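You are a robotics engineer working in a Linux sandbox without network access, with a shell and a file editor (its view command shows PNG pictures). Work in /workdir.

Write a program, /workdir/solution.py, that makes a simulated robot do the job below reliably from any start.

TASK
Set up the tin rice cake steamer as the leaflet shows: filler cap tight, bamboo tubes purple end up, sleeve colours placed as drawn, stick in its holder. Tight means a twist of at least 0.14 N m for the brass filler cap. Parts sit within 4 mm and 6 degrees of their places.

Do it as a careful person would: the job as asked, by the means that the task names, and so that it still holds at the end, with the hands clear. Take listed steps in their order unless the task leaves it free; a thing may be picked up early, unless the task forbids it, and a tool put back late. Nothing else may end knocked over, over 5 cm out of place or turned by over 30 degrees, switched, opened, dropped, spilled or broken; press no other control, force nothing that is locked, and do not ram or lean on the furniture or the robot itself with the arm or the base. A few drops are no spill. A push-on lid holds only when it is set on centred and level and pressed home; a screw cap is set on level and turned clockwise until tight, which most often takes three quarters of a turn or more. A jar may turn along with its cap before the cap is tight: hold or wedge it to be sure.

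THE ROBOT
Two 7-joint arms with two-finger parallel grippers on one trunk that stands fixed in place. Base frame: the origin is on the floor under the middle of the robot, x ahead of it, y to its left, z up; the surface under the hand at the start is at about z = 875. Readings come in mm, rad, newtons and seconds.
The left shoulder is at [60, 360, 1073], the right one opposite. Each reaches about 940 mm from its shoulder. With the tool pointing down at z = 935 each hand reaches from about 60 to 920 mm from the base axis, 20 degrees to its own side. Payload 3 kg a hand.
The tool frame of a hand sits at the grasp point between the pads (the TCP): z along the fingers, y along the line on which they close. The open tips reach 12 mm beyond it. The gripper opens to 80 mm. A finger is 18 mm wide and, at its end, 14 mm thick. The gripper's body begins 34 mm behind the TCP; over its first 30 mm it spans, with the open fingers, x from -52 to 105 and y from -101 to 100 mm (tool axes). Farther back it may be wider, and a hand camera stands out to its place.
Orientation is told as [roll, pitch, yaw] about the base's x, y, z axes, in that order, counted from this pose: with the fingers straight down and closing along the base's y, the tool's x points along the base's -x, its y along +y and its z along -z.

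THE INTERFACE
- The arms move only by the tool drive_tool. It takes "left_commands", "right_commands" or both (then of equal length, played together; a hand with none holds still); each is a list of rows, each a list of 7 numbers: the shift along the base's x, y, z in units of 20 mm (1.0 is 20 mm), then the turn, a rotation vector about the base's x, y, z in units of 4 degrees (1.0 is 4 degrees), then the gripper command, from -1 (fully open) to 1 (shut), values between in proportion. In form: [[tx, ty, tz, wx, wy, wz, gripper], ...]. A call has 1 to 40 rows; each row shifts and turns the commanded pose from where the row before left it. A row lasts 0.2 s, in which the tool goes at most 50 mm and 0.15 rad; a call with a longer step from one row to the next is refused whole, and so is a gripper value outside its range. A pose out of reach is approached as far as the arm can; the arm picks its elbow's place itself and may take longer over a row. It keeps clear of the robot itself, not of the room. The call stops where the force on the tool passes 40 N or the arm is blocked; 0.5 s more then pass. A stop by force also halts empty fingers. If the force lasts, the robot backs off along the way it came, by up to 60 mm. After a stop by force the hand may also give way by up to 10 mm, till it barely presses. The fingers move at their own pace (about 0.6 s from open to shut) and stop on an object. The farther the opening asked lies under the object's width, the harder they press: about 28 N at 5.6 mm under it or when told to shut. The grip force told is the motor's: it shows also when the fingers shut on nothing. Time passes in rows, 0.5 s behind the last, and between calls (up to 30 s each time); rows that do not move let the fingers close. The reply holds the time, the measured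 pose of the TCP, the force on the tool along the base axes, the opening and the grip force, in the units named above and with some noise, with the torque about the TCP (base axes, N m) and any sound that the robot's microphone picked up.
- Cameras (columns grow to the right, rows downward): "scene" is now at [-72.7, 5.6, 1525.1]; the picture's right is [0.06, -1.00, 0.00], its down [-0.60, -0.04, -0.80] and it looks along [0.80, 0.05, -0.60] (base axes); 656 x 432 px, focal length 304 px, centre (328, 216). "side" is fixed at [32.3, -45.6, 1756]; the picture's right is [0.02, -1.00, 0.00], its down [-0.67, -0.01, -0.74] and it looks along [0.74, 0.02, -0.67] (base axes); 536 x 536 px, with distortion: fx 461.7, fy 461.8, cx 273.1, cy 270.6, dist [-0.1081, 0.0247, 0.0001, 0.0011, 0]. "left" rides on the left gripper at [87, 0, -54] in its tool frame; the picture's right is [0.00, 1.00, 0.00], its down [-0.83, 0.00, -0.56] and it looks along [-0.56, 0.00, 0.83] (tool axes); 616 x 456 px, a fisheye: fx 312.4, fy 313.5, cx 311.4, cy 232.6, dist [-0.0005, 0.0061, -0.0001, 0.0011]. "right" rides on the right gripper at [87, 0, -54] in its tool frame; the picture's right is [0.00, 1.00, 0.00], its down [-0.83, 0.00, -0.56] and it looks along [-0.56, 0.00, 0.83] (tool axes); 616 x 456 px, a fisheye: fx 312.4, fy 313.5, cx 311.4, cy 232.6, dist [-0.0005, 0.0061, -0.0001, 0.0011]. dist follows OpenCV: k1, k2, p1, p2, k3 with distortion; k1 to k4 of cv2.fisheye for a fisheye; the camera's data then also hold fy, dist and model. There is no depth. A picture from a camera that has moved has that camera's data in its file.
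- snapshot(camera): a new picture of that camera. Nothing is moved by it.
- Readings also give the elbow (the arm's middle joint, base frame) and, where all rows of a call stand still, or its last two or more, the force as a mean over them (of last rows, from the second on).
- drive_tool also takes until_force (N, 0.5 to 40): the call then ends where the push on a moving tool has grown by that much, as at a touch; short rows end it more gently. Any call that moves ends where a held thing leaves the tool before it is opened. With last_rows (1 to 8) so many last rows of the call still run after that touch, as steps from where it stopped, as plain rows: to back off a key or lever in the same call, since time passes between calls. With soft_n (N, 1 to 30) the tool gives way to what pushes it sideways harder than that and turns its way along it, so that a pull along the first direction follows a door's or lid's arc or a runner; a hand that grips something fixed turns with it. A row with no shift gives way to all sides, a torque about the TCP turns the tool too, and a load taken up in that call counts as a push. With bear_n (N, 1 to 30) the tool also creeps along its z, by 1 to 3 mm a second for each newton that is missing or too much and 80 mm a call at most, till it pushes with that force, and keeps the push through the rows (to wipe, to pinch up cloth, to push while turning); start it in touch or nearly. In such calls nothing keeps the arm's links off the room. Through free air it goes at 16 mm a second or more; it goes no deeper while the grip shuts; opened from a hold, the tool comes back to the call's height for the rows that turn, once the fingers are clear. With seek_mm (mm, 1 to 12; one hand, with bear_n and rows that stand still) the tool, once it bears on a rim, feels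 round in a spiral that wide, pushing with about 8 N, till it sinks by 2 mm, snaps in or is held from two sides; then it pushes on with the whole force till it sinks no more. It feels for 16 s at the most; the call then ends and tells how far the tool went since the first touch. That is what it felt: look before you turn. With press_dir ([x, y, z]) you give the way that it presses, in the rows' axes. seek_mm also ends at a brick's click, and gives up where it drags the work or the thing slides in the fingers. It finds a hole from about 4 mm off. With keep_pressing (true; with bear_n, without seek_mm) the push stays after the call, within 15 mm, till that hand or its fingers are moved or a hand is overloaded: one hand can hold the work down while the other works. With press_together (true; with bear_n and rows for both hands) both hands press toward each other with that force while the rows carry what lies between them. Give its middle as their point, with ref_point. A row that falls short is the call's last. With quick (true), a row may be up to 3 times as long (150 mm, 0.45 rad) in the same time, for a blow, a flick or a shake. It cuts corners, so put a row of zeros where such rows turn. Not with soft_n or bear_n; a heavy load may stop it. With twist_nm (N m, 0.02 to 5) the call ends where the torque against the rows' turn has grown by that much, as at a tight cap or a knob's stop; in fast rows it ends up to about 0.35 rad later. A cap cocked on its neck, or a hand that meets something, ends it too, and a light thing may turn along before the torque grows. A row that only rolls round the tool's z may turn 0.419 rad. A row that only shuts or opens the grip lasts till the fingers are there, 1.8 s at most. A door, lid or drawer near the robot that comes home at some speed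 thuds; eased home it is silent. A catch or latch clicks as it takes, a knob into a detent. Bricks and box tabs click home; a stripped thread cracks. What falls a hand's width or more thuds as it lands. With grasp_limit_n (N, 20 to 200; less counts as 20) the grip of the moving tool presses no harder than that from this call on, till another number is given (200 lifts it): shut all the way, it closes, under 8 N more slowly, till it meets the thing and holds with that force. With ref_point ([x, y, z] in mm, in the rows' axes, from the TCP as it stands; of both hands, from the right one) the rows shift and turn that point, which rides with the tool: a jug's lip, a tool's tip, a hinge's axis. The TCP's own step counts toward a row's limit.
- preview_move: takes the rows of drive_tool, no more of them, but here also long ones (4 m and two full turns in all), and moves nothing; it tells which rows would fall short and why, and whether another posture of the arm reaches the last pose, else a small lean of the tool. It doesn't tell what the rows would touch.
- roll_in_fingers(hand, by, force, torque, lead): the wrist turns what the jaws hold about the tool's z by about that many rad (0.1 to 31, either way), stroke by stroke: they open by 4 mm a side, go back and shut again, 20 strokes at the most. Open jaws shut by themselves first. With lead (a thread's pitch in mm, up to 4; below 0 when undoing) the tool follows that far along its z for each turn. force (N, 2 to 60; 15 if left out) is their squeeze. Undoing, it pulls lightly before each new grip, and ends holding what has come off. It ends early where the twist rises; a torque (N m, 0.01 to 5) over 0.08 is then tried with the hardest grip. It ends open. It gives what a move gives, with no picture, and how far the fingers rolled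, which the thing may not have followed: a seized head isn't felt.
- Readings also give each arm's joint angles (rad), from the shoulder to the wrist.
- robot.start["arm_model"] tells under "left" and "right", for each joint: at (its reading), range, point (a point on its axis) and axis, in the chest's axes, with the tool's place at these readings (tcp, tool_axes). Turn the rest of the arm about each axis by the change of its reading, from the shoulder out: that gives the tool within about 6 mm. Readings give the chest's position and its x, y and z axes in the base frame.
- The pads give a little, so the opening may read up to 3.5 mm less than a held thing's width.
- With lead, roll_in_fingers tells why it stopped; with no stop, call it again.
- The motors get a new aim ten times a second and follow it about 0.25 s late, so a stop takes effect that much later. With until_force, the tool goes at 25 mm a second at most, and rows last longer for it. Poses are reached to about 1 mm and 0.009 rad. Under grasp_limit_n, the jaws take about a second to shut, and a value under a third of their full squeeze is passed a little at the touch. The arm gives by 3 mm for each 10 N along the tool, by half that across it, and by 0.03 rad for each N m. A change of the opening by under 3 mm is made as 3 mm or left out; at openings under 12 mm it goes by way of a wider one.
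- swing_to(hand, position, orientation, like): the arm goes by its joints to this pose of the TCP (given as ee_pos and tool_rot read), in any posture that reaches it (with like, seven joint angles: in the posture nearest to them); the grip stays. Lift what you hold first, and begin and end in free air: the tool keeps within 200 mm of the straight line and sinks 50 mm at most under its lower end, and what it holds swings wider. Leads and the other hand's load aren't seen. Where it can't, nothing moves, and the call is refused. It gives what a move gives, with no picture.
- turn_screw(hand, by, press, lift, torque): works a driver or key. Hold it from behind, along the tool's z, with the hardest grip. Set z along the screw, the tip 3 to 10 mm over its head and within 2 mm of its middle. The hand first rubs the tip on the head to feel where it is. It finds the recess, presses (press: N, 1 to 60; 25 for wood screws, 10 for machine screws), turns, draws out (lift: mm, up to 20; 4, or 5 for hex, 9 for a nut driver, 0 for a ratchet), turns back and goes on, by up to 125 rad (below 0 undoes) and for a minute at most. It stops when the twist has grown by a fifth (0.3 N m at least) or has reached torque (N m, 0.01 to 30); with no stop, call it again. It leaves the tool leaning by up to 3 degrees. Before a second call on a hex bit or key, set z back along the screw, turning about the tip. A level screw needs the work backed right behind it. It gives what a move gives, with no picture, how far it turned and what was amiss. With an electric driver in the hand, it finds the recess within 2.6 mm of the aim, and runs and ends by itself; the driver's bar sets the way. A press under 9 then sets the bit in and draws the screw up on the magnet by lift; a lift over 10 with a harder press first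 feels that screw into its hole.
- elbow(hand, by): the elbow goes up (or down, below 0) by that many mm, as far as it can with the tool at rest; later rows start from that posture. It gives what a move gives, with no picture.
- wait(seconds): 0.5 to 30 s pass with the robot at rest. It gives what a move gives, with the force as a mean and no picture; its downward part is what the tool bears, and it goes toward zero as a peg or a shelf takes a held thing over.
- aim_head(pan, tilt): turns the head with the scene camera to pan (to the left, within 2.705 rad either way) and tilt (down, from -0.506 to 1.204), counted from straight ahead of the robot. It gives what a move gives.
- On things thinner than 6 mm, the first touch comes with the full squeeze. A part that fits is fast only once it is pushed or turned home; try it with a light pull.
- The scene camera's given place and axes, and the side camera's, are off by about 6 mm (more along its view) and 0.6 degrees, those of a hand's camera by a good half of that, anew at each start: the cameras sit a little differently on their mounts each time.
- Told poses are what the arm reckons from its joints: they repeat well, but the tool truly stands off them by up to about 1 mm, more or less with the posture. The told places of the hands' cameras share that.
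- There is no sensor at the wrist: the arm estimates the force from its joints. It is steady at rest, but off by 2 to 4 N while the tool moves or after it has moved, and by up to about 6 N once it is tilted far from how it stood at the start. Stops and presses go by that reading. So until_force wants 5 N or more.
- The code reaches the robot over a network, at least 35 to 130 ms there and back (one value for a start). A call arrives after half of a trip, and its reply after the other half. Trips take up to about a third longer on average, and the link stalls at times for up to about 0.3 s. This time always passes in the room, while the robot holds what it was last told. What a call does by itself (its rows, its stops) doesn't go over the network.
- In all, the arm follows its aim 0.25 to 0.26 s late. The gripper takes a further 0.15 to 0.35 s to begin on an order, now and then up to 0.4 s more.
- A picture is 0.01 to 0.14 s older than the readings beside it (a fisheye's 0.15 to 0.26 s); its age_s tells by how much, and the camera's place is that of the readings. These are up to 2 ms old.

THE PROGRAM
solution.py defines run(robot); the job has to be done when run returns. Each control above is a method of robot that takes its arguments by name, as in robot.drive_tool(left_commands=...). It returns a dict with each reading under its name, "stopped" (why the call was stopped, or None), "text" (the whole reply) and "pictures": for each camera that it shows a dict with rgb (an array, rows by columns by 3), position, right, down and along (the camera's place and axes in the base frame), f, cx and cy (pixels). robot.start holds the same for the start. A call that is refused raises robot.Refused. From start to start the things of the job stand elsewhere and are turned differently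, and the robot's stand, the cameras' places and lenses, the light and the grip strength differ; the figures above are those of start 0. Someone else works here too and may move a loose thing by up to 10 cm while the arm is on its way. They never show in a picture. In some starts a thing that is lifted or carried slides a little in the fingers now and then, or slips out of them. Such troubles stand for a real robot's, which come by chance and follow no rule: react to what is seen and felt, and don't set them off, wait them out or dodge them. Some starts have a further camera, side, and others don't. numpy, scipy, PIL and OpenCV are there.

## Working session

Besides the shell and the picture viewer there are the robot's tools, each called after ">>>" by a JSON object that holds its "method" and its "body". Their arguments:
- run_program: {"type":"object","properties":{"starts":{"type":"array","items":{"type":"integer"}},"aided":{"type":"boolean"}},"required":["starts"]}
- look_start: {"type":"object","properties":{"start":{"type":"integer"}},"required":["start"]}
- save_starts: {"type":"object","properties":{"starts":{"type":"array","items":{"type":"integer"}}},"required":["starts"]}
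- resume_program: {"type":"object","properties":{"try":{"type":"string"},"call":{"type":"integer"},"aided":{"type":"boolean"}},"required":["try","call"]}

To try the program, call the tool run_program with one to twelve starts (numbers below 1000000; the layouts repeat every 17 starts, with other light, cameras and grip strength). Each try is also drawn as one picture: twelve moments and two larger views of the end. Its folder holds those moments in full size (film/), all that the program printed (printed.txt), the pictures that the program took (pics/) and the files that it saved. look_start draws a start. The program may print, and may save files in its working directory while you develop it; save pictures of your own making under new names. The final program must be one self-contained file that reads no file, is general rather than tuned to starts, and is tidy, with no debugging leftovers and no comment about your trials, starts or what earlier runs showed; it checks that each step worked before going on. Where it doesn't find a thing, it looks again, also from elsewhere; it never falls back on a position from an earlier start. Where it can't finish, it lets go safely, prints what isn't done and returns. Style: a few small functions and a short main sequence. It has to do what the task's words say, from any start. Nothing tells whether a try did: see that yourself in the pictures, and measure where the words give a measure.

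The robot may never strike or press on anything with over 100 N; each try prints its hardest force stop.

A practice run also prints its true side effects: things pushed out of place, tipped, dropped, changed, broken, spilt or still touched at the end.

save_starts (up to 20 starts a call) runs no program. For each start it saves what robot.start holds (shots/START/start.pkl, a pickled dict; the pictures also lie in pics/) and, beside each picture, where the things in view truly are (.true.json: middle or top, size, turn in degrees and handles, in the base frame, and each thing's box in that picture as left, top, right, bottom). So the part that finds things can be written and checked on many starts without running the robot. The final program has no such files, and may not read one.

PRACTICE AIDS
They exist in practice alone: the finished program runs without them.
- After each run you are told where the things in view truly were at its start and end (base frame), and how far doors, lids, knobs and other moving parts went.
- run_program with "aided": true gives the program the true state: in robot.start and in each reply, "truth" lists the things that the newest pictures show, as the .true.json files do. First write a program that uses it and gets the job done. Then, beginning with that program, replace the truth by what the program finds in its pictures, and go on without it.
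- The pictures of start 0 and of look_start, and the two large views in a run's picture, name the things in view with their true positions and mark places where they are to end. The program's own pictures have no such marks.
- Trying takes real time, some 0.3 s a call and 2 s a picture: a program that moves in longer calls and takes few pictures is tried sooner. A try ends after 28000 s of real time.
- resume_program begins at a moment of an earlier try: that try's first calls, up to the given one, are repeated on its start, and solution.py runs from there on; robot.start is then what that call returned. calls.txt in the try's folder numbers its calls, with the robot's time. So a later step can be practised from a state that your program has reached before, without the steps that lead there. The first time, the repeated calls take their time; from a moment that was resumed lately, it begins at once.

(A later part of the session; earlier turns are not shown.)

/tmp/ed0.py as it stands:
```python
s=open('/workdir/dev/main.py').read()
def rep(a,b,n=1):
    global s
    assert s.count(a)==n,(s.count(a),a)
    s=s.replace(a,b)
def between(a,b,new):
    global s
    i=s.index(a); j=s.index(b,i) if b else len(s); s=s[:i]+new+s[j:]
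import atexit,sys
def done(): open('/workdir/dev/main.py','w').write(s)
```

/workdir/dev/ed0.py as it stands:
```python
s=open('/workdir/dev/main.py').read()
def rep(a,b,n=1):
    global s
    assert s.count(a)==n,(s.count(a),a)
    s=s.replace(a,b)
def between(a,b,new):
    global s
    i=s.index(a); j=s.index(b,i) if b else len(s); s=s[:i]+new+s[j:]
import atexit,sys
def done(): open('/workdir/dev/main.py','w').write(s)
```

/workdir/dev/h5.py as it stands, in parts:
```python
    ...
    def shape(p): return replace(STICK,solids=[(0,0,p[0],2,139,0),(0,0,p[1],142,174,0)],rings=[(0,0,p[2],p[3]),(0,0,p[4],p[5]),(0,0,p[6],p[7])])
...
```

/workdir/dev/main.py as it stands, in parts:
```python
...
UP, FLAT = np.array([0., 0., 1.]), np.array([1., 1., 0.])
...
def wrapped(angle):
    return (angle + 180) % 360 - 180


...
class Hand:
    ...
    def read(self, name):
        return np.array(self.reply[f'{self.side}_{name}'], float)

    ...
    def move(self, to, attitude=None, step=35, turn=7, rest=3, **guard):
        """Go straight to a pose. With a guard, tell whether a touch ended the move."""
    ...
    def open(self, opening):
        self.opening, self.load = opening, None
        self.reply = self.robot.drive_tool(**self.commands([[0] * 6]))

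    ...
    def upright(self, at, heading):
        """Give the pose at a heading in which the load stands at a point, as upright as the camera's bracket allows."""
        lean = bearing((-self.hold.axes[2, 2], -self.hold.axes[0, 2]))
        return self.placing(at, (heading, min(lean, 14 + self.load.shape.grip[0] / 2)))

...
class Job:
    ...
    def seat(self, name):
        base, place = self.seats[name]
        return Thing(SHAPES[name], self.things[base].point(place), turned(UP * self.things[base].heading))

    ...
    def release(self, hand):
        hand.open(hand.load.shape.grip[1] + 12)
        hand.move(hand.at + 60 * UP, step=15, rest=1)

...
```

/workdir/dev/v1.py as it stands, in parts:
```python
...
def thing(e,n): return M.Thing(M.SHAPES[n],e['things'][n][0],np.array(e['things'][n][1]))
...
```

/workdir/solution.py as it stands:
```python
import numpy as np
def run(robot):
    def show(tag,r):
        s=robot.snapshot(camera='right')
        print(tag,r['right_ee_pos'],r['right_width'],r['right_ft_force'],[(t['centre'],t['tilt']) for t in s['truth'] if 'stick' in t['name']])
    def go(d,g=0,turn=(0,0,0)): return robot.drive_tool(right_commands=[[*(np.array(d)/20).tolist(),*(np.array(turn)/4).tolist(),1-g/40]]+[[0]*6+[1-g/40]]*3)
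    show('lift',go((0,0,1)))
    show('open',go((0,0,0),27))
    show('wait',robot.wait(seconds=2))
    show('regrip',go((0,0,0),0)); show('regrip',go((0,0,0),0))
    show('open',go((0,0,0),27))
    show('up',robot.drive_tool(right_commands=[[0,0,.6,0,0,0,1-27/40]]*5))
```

```bash
cd /workdir; sed -n 661,1000p dev/main.py
```

```text
    def read_leaflet(self):
        """Read from the view from above which sleeve goes on which tube."""
        view = self.look_at(self.left, self.things['leaflet'].at, 0, 170, lean=20)
        if not self.sight([view], 'leaflet', 20, (5, 5, 5, 3, 3, 3)):
            raise Mishap('cannot make out the drawing')
        colours = []
        for at in SOCKETS:
            ring = view.project(self.things['leaflet'].point((*SCALE * at, 0) + polar(7.4, np.arange(0, 360, 10))))
            hue = cv2.cvtColor(sample(view.rgb, ring[None]).mean(1, keepdims=True), cv2.COLOR_RGB2HSV)[0, 0, 0]
            colours.append(min(SLEEVES, key=lambda colour: abs(wrapped(hue - np.mean(COLOURS[colour], 0)[0]))))
        if len(set(colours)) < len(SOCKETS):
            raise Mishap('cannot make out the colours')
        self.seats.update({colour + ' sleeve': (tube, (0, 0, 24)) for colour, tube in zip(colours, TUBES)})

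    def refresh(self):
        """Check that the loose parts are where they were, and search for those that are not."""
        loose = {name: self.things[name] for name in PARTS if name not in self.fitted}
        view = self.look_at(self.right, np.mean([thing.at for thing in loose.values()], 0) * FLAT + TRAY * UP, 0, 400)
        for name, thing in loose.items():
            thing.lost = thing.lost or (thing.at[2] < TRAY + 50 and not self.sight([view], name, 8, LEVEL))
            self.things[name] = thing
        for name, thing in loose.items():
            if thing.lost:
                self.search(self.left if thing.at[1] > self.spare[1] + 60 else self.right, [name], thing.at)

    def measure_boiler(self):
        views = [self.look_at(self.left, self.things['boiler'].at + 100 * UP, heading, 270) for heading in (30, -70)]
        if not self.sight(views, 'boiler', 14, LEVEL, self.things['boiler'].standing(COUNTER)):
            self.search(self.left, ['boiler'], self.things['boiler'].at)
            raise Mishap('the boiler has moved')

    def follow_lid(self):
        """Let the boiler and all that is fitted to it go with the lid."""
        self.things['boiler'] = Thing(BOILER, self.things['lid'].at, self.things['lid'].axes).standing(COUNTER)
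        for name in ('lid', 'pipe', 'holder', *self.fitted):
            self.things[name] = self.seat(name)

    def inspect(self):
        """Give views of the steamer from two sides, and see where it stands now."""
        views = [self.look_at(self.left, self.things['boiler'].at + 130 * UP, heading, 290, lean=12) for heading in (20, -25)]
        if self.fitted:
            self.follow_lid()
            steamer = joined(self.things['lid'], [self.things[name] for name in self.fitted[1:]])
            if not self.sight(views, 'lid', 12, LEVEL, steamer, doubt=.6):
                self.search(self.left, ['lid'], steamer.at, steamer.at[2])
            self.follow_lid()
        return views

    def in_place(self, name):
        """Look whether a part sits in its place."""
        if not self.sight(self.inspect(), name, 10, LOOSE, self.seat(name), doubt=.6):
            return False
        thing, seat = self.things[name], self.seat(name)
        off, askew = thing.at - seat.at, abs(wrapped(thing.heading - seat.heading)) * thing.shape.keyed
        return norm(off[:2]) < (8 if name == 'stick' else 5) and abs(off[2]) < 3 and max(thing.tilt, askew) < 6

    # -- handling things

    def grips(self, hand, thing, aslant=False):
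        """List the poses in which the hand may take a thing, the better first. Taken aslant, it can be tipped upright."""
        height, width, leans = thing.shape.grip
        at = thing.point(height * UP)
        if thing.shape is LID:
            return [(thing.point((*SOCKETS[2], height)), (wrapped(thing.heading + side), lean)) for lean in leans for side in (-90, 90)]
        if thing.lying:
            at, way = at + UP * max(0, 16.5 - width / 2), bearing(thing.axes[:, 2])
            attitudes = [(way, -48)] if aslant else [(way + back, lean) for lean in (0, 15, -15, -30, -45) for back in (0, 180)]
            return [(at, (hand.unwound(at, heading), lean)) for heading, lean in attitudes if hand.allows(at, (heading, lean))]
        return [(at, (heading, lean)) for lean in leans for heading in hand.headings(at)]

    def check_load(self, hand, view):
        """See how the load sits in the fingers, and make sure that it has not slid too far out of them."""
        thing = hand.load
        thing.at, thing.axes = refind_held(view, thing, hand.at, hand.axes[:, 1])
        hand.carry(thing)
        if thing.local(hand.at)[2] > thing.shape.grip[0] + 8:
            raise Mishap('it has slid too far in the fingers')

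    def pick(self, hand, name, aslant=False):
        """Take a part after a close look at it, lift it and see how it sits."""
        thing = self.things[name]
        width = thing.shape.grip[1]
        at, attitude = self.choose(hand, self.grips(hand, thing, aslant), 60, self.others(name), width + 14)
        hand.open(width + 14)
        self.travel(hand, at + 55 * UP, attitude)
        if not self.sight([hand.look()], name, 14, LOOSE):
            thing.lost = True
            raise Mishap('it is no longer there')
        at = self.things[name].point(thing.local(at))
        turn = turn_between(thing.axes, self.things[name].axes)[2] * (thing.shape.keyed or thing.lying)
        thing = self.things[name]
        hand.move(at + 35 * UP, (attitude[0] + turn, attitude[1]))
        if hand.move(at, step=8, until_force=8) and hand.at[2] > at[2] + 6:
            raise Mishap('the fingers met something')
        hand.grip(width)
        hand.carry(thing)
        hand.origin = thing.at, hand.attitude
        hand.move(hand.at + 45 * UP, step=15)
        self.check_load(hand, hand.look())

    def release(self, hand):
        hand.open(hand.load.shape.grip[1] + 12)
        hand.move(hand.at + 60 * UP, step=15, rest=1)

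    def put_down(self, hand, at, attitude):
        for nudge in NUDGES:
            self.travel(hand, at + nudge + 38 * UP, attitude)
            hand.move(at + nudge - 18 * UP, step=3, until_force=6)
            if hand.at[2] < at[2] + 14:
                return self.release(hand)
        raise Mishap('it came down on something')

    def set_aside(self, hand, name):
        """Stand the load on a free spot where the lid lay, which both hands reach."""
        others, best = self.others(name), self.spare + (-25, 15, 0)
        spot = max(best + grid(30, 15), key=lambda at: min(60, *(thing.distance(at[None]) for thing in others)) - .01 * norm(at - best))
        self.put_down(hand, *self.choose(hand, hand.stances(spot), 50, others, SHAPES[name].grip[1] + 12))
        self.things[name] = self.things[name].standing(TRAY)

    def rate_aslant(self, name, thing):
        """Rate how well a lying part can be taken aslant by the hand that is nearer to where the lid lay."""
        hand, opening = self.nearer(self.spare), thing.shape.grip[1] + 14
        return max((hand.merit(*grip, 60, self.others(name), opening) for grip in self.grips(hand, thing, aslant=True)), default=-50)

    def lay_aside(self, name):
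        """Carry a lying part to where the lid lay, and lay it so that there is room to take it aslant."""
        hand, shape, others, options = self.nearer(self.things[name].point(UP * SHAPES[name].grip[0])), SHAPES[name], self.others(name), []
        self.pick(hand, name)
        toward = bearing(self.nearer(self.spare).shoulder - self.spare)
        for offset, turn in product(grid(30, 15) * (.5, 1, 0), range(-180, 180, 15)):
            thing = laid(shape, self.spare + offset, toward + turn)
            heading = hand.unwound(thing.at, hand.attitude[0] + toward + turn - bearing(hand.load.axes[:, 2]))
            pose = hand.placing(thing.at, (heading, hand.attitude[1]))
            if hand.allows(*pose) and hand.room(*pose, others) > 2:
                options.append((self.rate_aslant(name, thing) - .02 * (norm(offset) + abs(turn)), pose))
        options = [pose for _, pose in sorted(options, key=lambda option: -option[0])]
        self.put_down(hand, *self.choose(hand, options, 50, others, shape.grip[1] + 12))
        thing = self.things[name]
        found = self.examine(laid(shape, thing.middle * FLAT + TRAY * UP, bearing(thing.axes[:, 2])), others)
        if not found:
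            thing.lost = True
            raise Mishap('it has rolled away')
        self.things[name] = found

    def take_fallen(self, name):
        """Take a fallen part so that it can be tipped upright, and give the hand that holds it."""
        for _ in range(4):
            if norm(self.things[name].middle - self.spare) < 70 and self.rate_aslant(name, self.things[name]) > 2:
                self.pick(self.nearer(self.spare), name, aslant=True)
                return self.nearer(self.spare)
            self.lay_aside(name)
        raise Mishap('there is no room to stand it up')

    def fetch(self, name):
        """Bring a part into the hand that is to put it in, and give that hand."""
        hand, thing = self.right if name == 'stick' else self.left, self.things[name]
        if thing.lying and name == 'stick':
            return self.take_fallen(name)
        if thing.lying:
            self.set_aside(self.take_fallen(name), name)
        elif name not in ('lid', 'stick') and hand.span(thing.at) > max(hand.span(self.spare) + 10, self.right.span(thing.at)):
            self.pick(self.right, name)
            self.set_aside(self.right, name)
        self.pick(hand, name)
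        return hand

    def insert(self, hand, name):
        """Lower the load into its place, after a look at both from the side; on a miss, try a little off."""
        base, thing = self.seats[name][0], hand.load
        depth = {'lid': 24, 'cap': 5, 'stick': 60, **dict.fromkeys(TUBES, 24)}.get(name, 126)
        stay = 38 * UP * name.endswith('sleeve')
        seat = self.seat(name)
        options = hand.stances(seat.at + stay)
        if thing.shape.keyed:
            options = [hand.upright(seat.at, hand.attitude[0] + wrapped(seat.heading - thing.heading))]
        heading = self.choose(hand, options, depth - stay[2] + 12, self.others(name, base), thing.shape.grip[1] + 12)[1][0]
        aside = min((polar(50, heading + side) for side in (-90, 90)), key=lambda way: way @ (seat.at - hand.shoulder))
        if name == 'lid':
            aside = polar(CAMERA[0], heading) + polar(50, seat.heading)
        for nudge in NUDGES:
            self.travel(hand, *hand.upright(seat.at + (depth + 12) * UP + aside, heading))
            view = hand.look()
            self.check_load(hand, view)
            if not self.sight([view], base, 8, LOOSE if base in TUBES else LEVEL, doubt=.5):
                raise Mishap(f'the {base} is not where it was')
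            seat = self.seat(name)
            if thing.shape.keyed:
                heading = hand.attitude[0] + wrapped(seat.heading - thing.heading)
            mouth = seat.at + depth * self.things[base].axes[:, 2] + nudge
            hand.move(*hand.upright(mouth + 10 * UP, heading))
            goal = hand.at - (10 + depth) * UP + stay
            touched = hand.move(goal - 9 * UP * (not stay.any()), step=3, until_force=9 if name == 'lid' else 6)
            if (touched or stay.any()) and hand.at[2] < goal[2] + min(4, depth / 2):
                return self.release(hand)
            hand.move(hand.upright(mouth + 12 * UP, heading)[0], step=10)
        raise Mishap('it does not go in')

    def clear_hands(self):
        """Put back what is held, let go and lift the hands."""
        self.robot.wait(seconds=1.5)
        for hand in (self.left, self.right):
            with tolerated('While putting it back'):
                if hand.load:
                    self.put_down(hand, *hand.placing(*hand.origin))
            if hand.load:
                hand.load.lost = True
            hand.open(max(hand.opening, min(80, hand.read('width') + 12)))
            with tolerated('While lifting the hand'):
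                if hand.at[2] < 1160:
                    hand.move(hand.at + 50 * UP, step=10, until_force=15)

    # -- the steps

    def install(self, name):
        if norm((self.things[name].at - self.seat(name).at) * FLAT) > 30 or not self.in_place(name):
            if name == 'lid':
                self.measure_boiler()
            self.refresh()
            self.insert(self.fetch(name), name)
            if not self.in_place(name):
                raise Mishap('it is not in its place')
        self.fitted.append(name)
        self.follow_lid()

    def hold_boiler(self):
        """Take the boiler by the stick's holder, and give the point from which the hand came in."""
        hand, attitude = self.right, (self.things['boiler'].heading + 50, 45)
        view = self.look_at(hand, self.things['holder'].at, attitude[0], 210, lean=20)
        if not self.sight([view], 'holder', 8, LEVEL, doubt=.6):
            raise Mishap('the holder is not where it was')
        at = self.things['holder'].at - polar(4, attitude[0]) - 14 * UP
        back = at - 80 * tool_axes(attitude)[:, 2]
        hand.open(36)
        self.travel(hand, back, attitude)
        return at, back

    def twist(self):
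        """Turn on slowly and give the torque that the cap bears, as the difference that letting go makes."""
        hand = self.left
        hand.move(hand.at, hand.attitude - (14, 0), turn=2, rest=0, twist_nm=1)
        torque = hand.read('wrist_torque')[2]
        hand.open(38)
        hand.move(hand.at, rest=4)
        return torque - hand.read('wrist_torque')[2]

    def tighten(self):
        """Screw the cap down stroke by stroke while the right hand keeps the boiler from turning."""
        hand, lean, torques = self.left, 12, []
        holder, back = self.hold_boiler()
        try:
            if self.right.move(holder, step=8, until_force=10):
                raise Mishap('the fingers met the boiler')
            self.right.grip(17)
            hand.open(38)
            self.travel(hand, self.things['cap'].at + 85 * UP, (55, lean), alone=False)
            if not self.sight([hand.look()], 'lid', 8, LEVEL, doubt=.5):
                raise Mishap('the lid is not where it was')
            at = self.seat('pipe').at + 21 * UP
            hand.move(at + 30 * UP)
            for _ in range(20):
                if hand.move(at, (55, lean), step=8, turn=8, rest=2, until_force=10 if hand.at[2] > at[2] + 10 else 25):
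                    raise Mishap('the fingers met something')
                hand.grip(31)
                if torques and torques[-1] > .1 or hand.move(at - .7 * UP, (-65, lean), rest=1, twist_nm=.3):
                    torques.append(self.twist())
                    if len(torques) > 1 and min(torques[-2:]) > TIGHT:
                        break
                else:
                    hand.open(38)
            else:
                raise Mishap('it does not get tight')
        finally:
            hand.open(max(38, hand.opening))
            hand.move(hand.at + 60 * UP * (hand.at[2] < 1100), step=15, rest=1)
            self.right.open(36)
            self.right.move(back, step=15)
        self.seats['cap'] = ('pipe', (0, 0, -11))
        if not self.in_place('cap'):
            raise Mishap('it is not screwed down')

    def attempt(self, title, step, *arguments):
        """Carry out a step, beginning it anew after a mishap, and tell whether it was done."""
        for count in range(TRIES):
            try:
                if count and self.fitted:
                    self.inspect()
                step(*arguments)
                return True
            except (Mishap, self.robot.Refused) as mishap:
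                print(f'{title}: {mishap}')
                self.clear_hands()
        return False


def steps(job):
    yield 'find the parts', job.survey
    yield 'read the leaflet', job.read_leaflet
    yield 'put on the lid', job.install, 'lid'
    yield 'put on the cap', job.install, 'cap'
    yield 'tighten the cap', job.tighten
    for name in (*TUBES, *(name for name in job.seats if name.endswith('sleeve')), 'stick'):
        yield f'put in the {name}', job.install, name


def run(robot):
    job = Job(robot)
    for title, *step in steps(job):
        if not job.attempt(title, *step):
            print(f'Not done: {title}, and all that follows it.')
            break
    else:
        print('The steamer is set up.')
    for hand in (job.left, job.right):
        with tolerated('While clearing the hands'):
            job.park(hand)
```

```bash
cd /workdir; dev/py - <<'EOF'
exec(open('/workdir/dev/ed0.py').read())
rep("""                return self.release(hand)
            hand.move(hand.upright(mouth + 12""", """                if name == 'stick':
                    hand.move(hand.at + UP)     # let go under load, it would tip over in its holder
                return self.release(hand)
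            hand.move(hand.upright(mouth + 12""")
rep("""        off, askew = thing.at - seat.at, abs(wrapped(thing.heading - seat.heading)) * thing.shape.keyed
""", """        off, askew = thing.middle - seat.middle, abs(wrapped(thing.heading - seat.heading)) * thing.shape.keyed
""")
done()
EOF
cat dev/build; cat dev/tail.py | head -80; cat dev/sum; dev/build; wc -l solution.py; awk 'length>125' dev/main.py | wc -l; awk 'length>120' dev/main.py | wc -l
```

```text
#!/bin/sh
cd /workdir; cat dev/main.py dev/tail.py > solution.py; dev/py -c "import solution" && wc -l dev/main.py


# ---- dev logging
import sys, time, json, pickle, traceback
np.set_printoptions(precision=1, suppress=True, linewidth=200)
_D = dict(truth=[], n=0, job=None, looks=[])
_HALF = {'lid': 17, 'cap': 16, 'tube': 75, 'sleeve': 35, 'stick': 87.5}
def _kind(shape):
    for n, s in SHAPES.items():
        if s is shape: return n.split()[-1]
    return 'rim'
def _err(thing):
    k = _kind(thing.shape); T = [t for t in _D['truth'] if k in t['name']]
    if not T or k not in (*_HALF, 'boiler'): return ''
    mid = thing.point(UP * _HALF.get(k, 60)); t = min(T, key=lambda t: norm(mid - t['centre']))
    return f"ERR {mid - t['centre']} tt {t['tilt']}" + (f" dyaw {wrapped(thing.heading - (t['yaw'] or 0) - 90):.1f}" if thing.shape.keyed else '')
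_look = Hand.look
def look(self):
    r = self.robot.snapshot(camera=self.side); _D['truth'] = r.get('truth', []); _D['n'] += 1
    v = View(r['pictures'][self.side], self.mount); v.n = _D['n']
    _D['looks'].append(dict(n=v.n, hand=self.side, cam=list(map(float, v.picture['position'])), mount=self.mount.tolist(), tcp=self.at.tolist(), att=self.attitude.tolist(), caller=[f.name for f in traceback.extract_stack()[-5:-1]],
        things={n: (t.at.tolist(), t.axes.tolist()) for n, t in _D['job'].things.items()}, truth=[{k: t.get(k) for k in ('name', 'centre', 'yaw', 'tilt', 'foot_top_z')} for t in _D['truth']]))
    json.dump(_D['looks'], open('log.json', 'w'))
    return v
Hand.look = look
_detect = detect
def detect(views, poses, radius, give, others=(), doubt=1):
    shape = poses[0].shape; least = shape.least * doubt; t0 = time.process_time(); around = poses[0].at
    thing = _detect(views, poses, radius, give, others, -9)
    score = thing.score if thing else 0
    print(f"   SEE {_kind(shape)} #{views[0].n} {_D['job'] and [h.side for h in (_D['job'].left, _D['job'].right) if h.mount is views[0].mount][0]} r{radius} {score:.2f}{'' if score >= least else ' LOW'} by {sys._getframe(2).f_code.co_name}", thing and f"{thing.at} d{thing.at - around if radius < 30 else ''} tilt {thing.tilt:.1f} {_err(thing)}", f'{time.process_time() - t0:.1f}s')
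    return thing if score >= least else None
_move = Hand.move
def move(self, to, attitude=None, **k):
    try: return _move(self, to, attitude, **k)
    finally:
        st = self.reply['stopped']
        if any(w in self.reply['text'].lower() for w in ('thud', 'crack', 'click', 'sound', 'hear')): print('   SOUND', [l for l in self.reply['text'].split('\n') if any(w in l.lower() for w in ('thud', 'crack', 'click', 'sound', 'hear'))])
        if st or 'out of reach' in self.reply['text'] or norm(self.read('ee_pos') - to) > 1.6:
            print('   STOP' if st else '   SHORT', self.side, sys._getframe(1).f_code.co_name, self.read('ee_pos'), 'to', np.array(to), self.attitude, 'F', self.read('ft_force'), 'w', self.read('width'), (st or '')[:45], '' if st else self.reply[self.side + '_joint angles'])
Hand.move = move
def reaches(self, high, low, attitude):
    rows = self.plan(high, np.array(attitude, float), 80, 15) + [[*(low - high) / 20, 0, 0, 0]]
    text = self.robot.preview_move(**self.commands(rows))['text']
    if 'fall short' in text: print('   PREVIEW', self.side, low, np.array(attitude), text[text.index('('):][:110])
    return 'fall short' not in text
Hand.reaches = reaches
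_relax = Hand.relax
def relax(self):
    j = self.reply[self.side + '_joint angles']; _relax(self)
    if abs(j - self.posture)[[0, 2]].sum() > 1.2: print('   POSTURE', self.side, j[:3], self.reply[self.side + '_joint angles'][:3], self.at, self.attitude)
Hand.relax = relax
def _wrap(name, after):
    f = getattr(Job, name)
    def g(self, *a, **k):
        try: r = f(self, *a, **k)
        except Mishap as m: print(f'  MISHAP {name}: {m}'); raise
        after(self, r, *a); return r
    setattr(Job, name, g)
_wrap('check_load', lambda j, r, h, v: print(f"   LOAD {_kind(h.load.shape)} #{v.n} {h.side} {v.likeness(h.load)[0]:.2f} tcp in thing {h.load.local(h.at) @ turned(UP * (h.attitude[0] - h.load.heading))} tilt {h.load.tilt:.1f} w {h.read('width')}", _err(h.load)))
_wrap('choose', lambda j, r, h, o, rise, things, op: print('   CHOOSE', h.side, r[0], np.array(r[1]), f'room {h.room(*r, things, op):.1f} stretch {h.stretch(r[0] + rise * UP, r[1]):.0f}'))
_wrap('calibrate', lambda j, r, h: print('   MOUNT', h.side, h.mount * [1, 1, 1, 10, 10, 10], j.things['lid'].at, _err(j.things['lid'])))
_wrap('twist', lambda j, r: print(f'   TORQUE {r:.2f}', j.left.attitude))
_wrap('read_leaflet', lambda j, r: print('   COLOURS', [(n, s[0]) for n, s in j.seats.items() if 'sleeve' in n]))
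_attempt = Job.attempt
def attempt(self, title, *a):
    _D['job'] = self; print('STEP', title, max(h.reply['clock'] for h in (self.left, self.right)), f'cpu {time.process_time():.0f}'); return _attempt(self, title, *a)
Job.attempt = attempt
_run = run
def run(robot):
    out = sys.stdout; sys.stdout = open('out.txt', 'w', buffering=1)
    try: _run(robot)
    except Exception: traceback.print_exc(file=sys.stdout)
    sys.stdout = out; lines = [l.strip() for l in open('out.txt')]
    print([l[:70] for l in lines if l[:4] in ('put ', 'tigh', 'find', 'read', 'Not ', 'The ', 'Whil')][-6:], lines[-1][:100])
#!/bin/sh
# dev/sum RUN : mishaps per start
for d in /workdir/runs/$1_*; do echo "== $(basename $d) lidtries $(sed -n '/STEP put on the lid/,/STEP put on the cap/p' $d/out.txt | grep -c 'STOP left insert') inserts $(grep -c 'LOAD' $d/out.txt) torque $(grep TORQUE $d/out.txt | awk '{printf "%s ", $2}')"; grep -v "^ \|^STEP" $d/out.txt | cut -c1-110 | uniq -c | head -${2:-8}; done
977 dev/main.py
1052 solution.py
18
31
```

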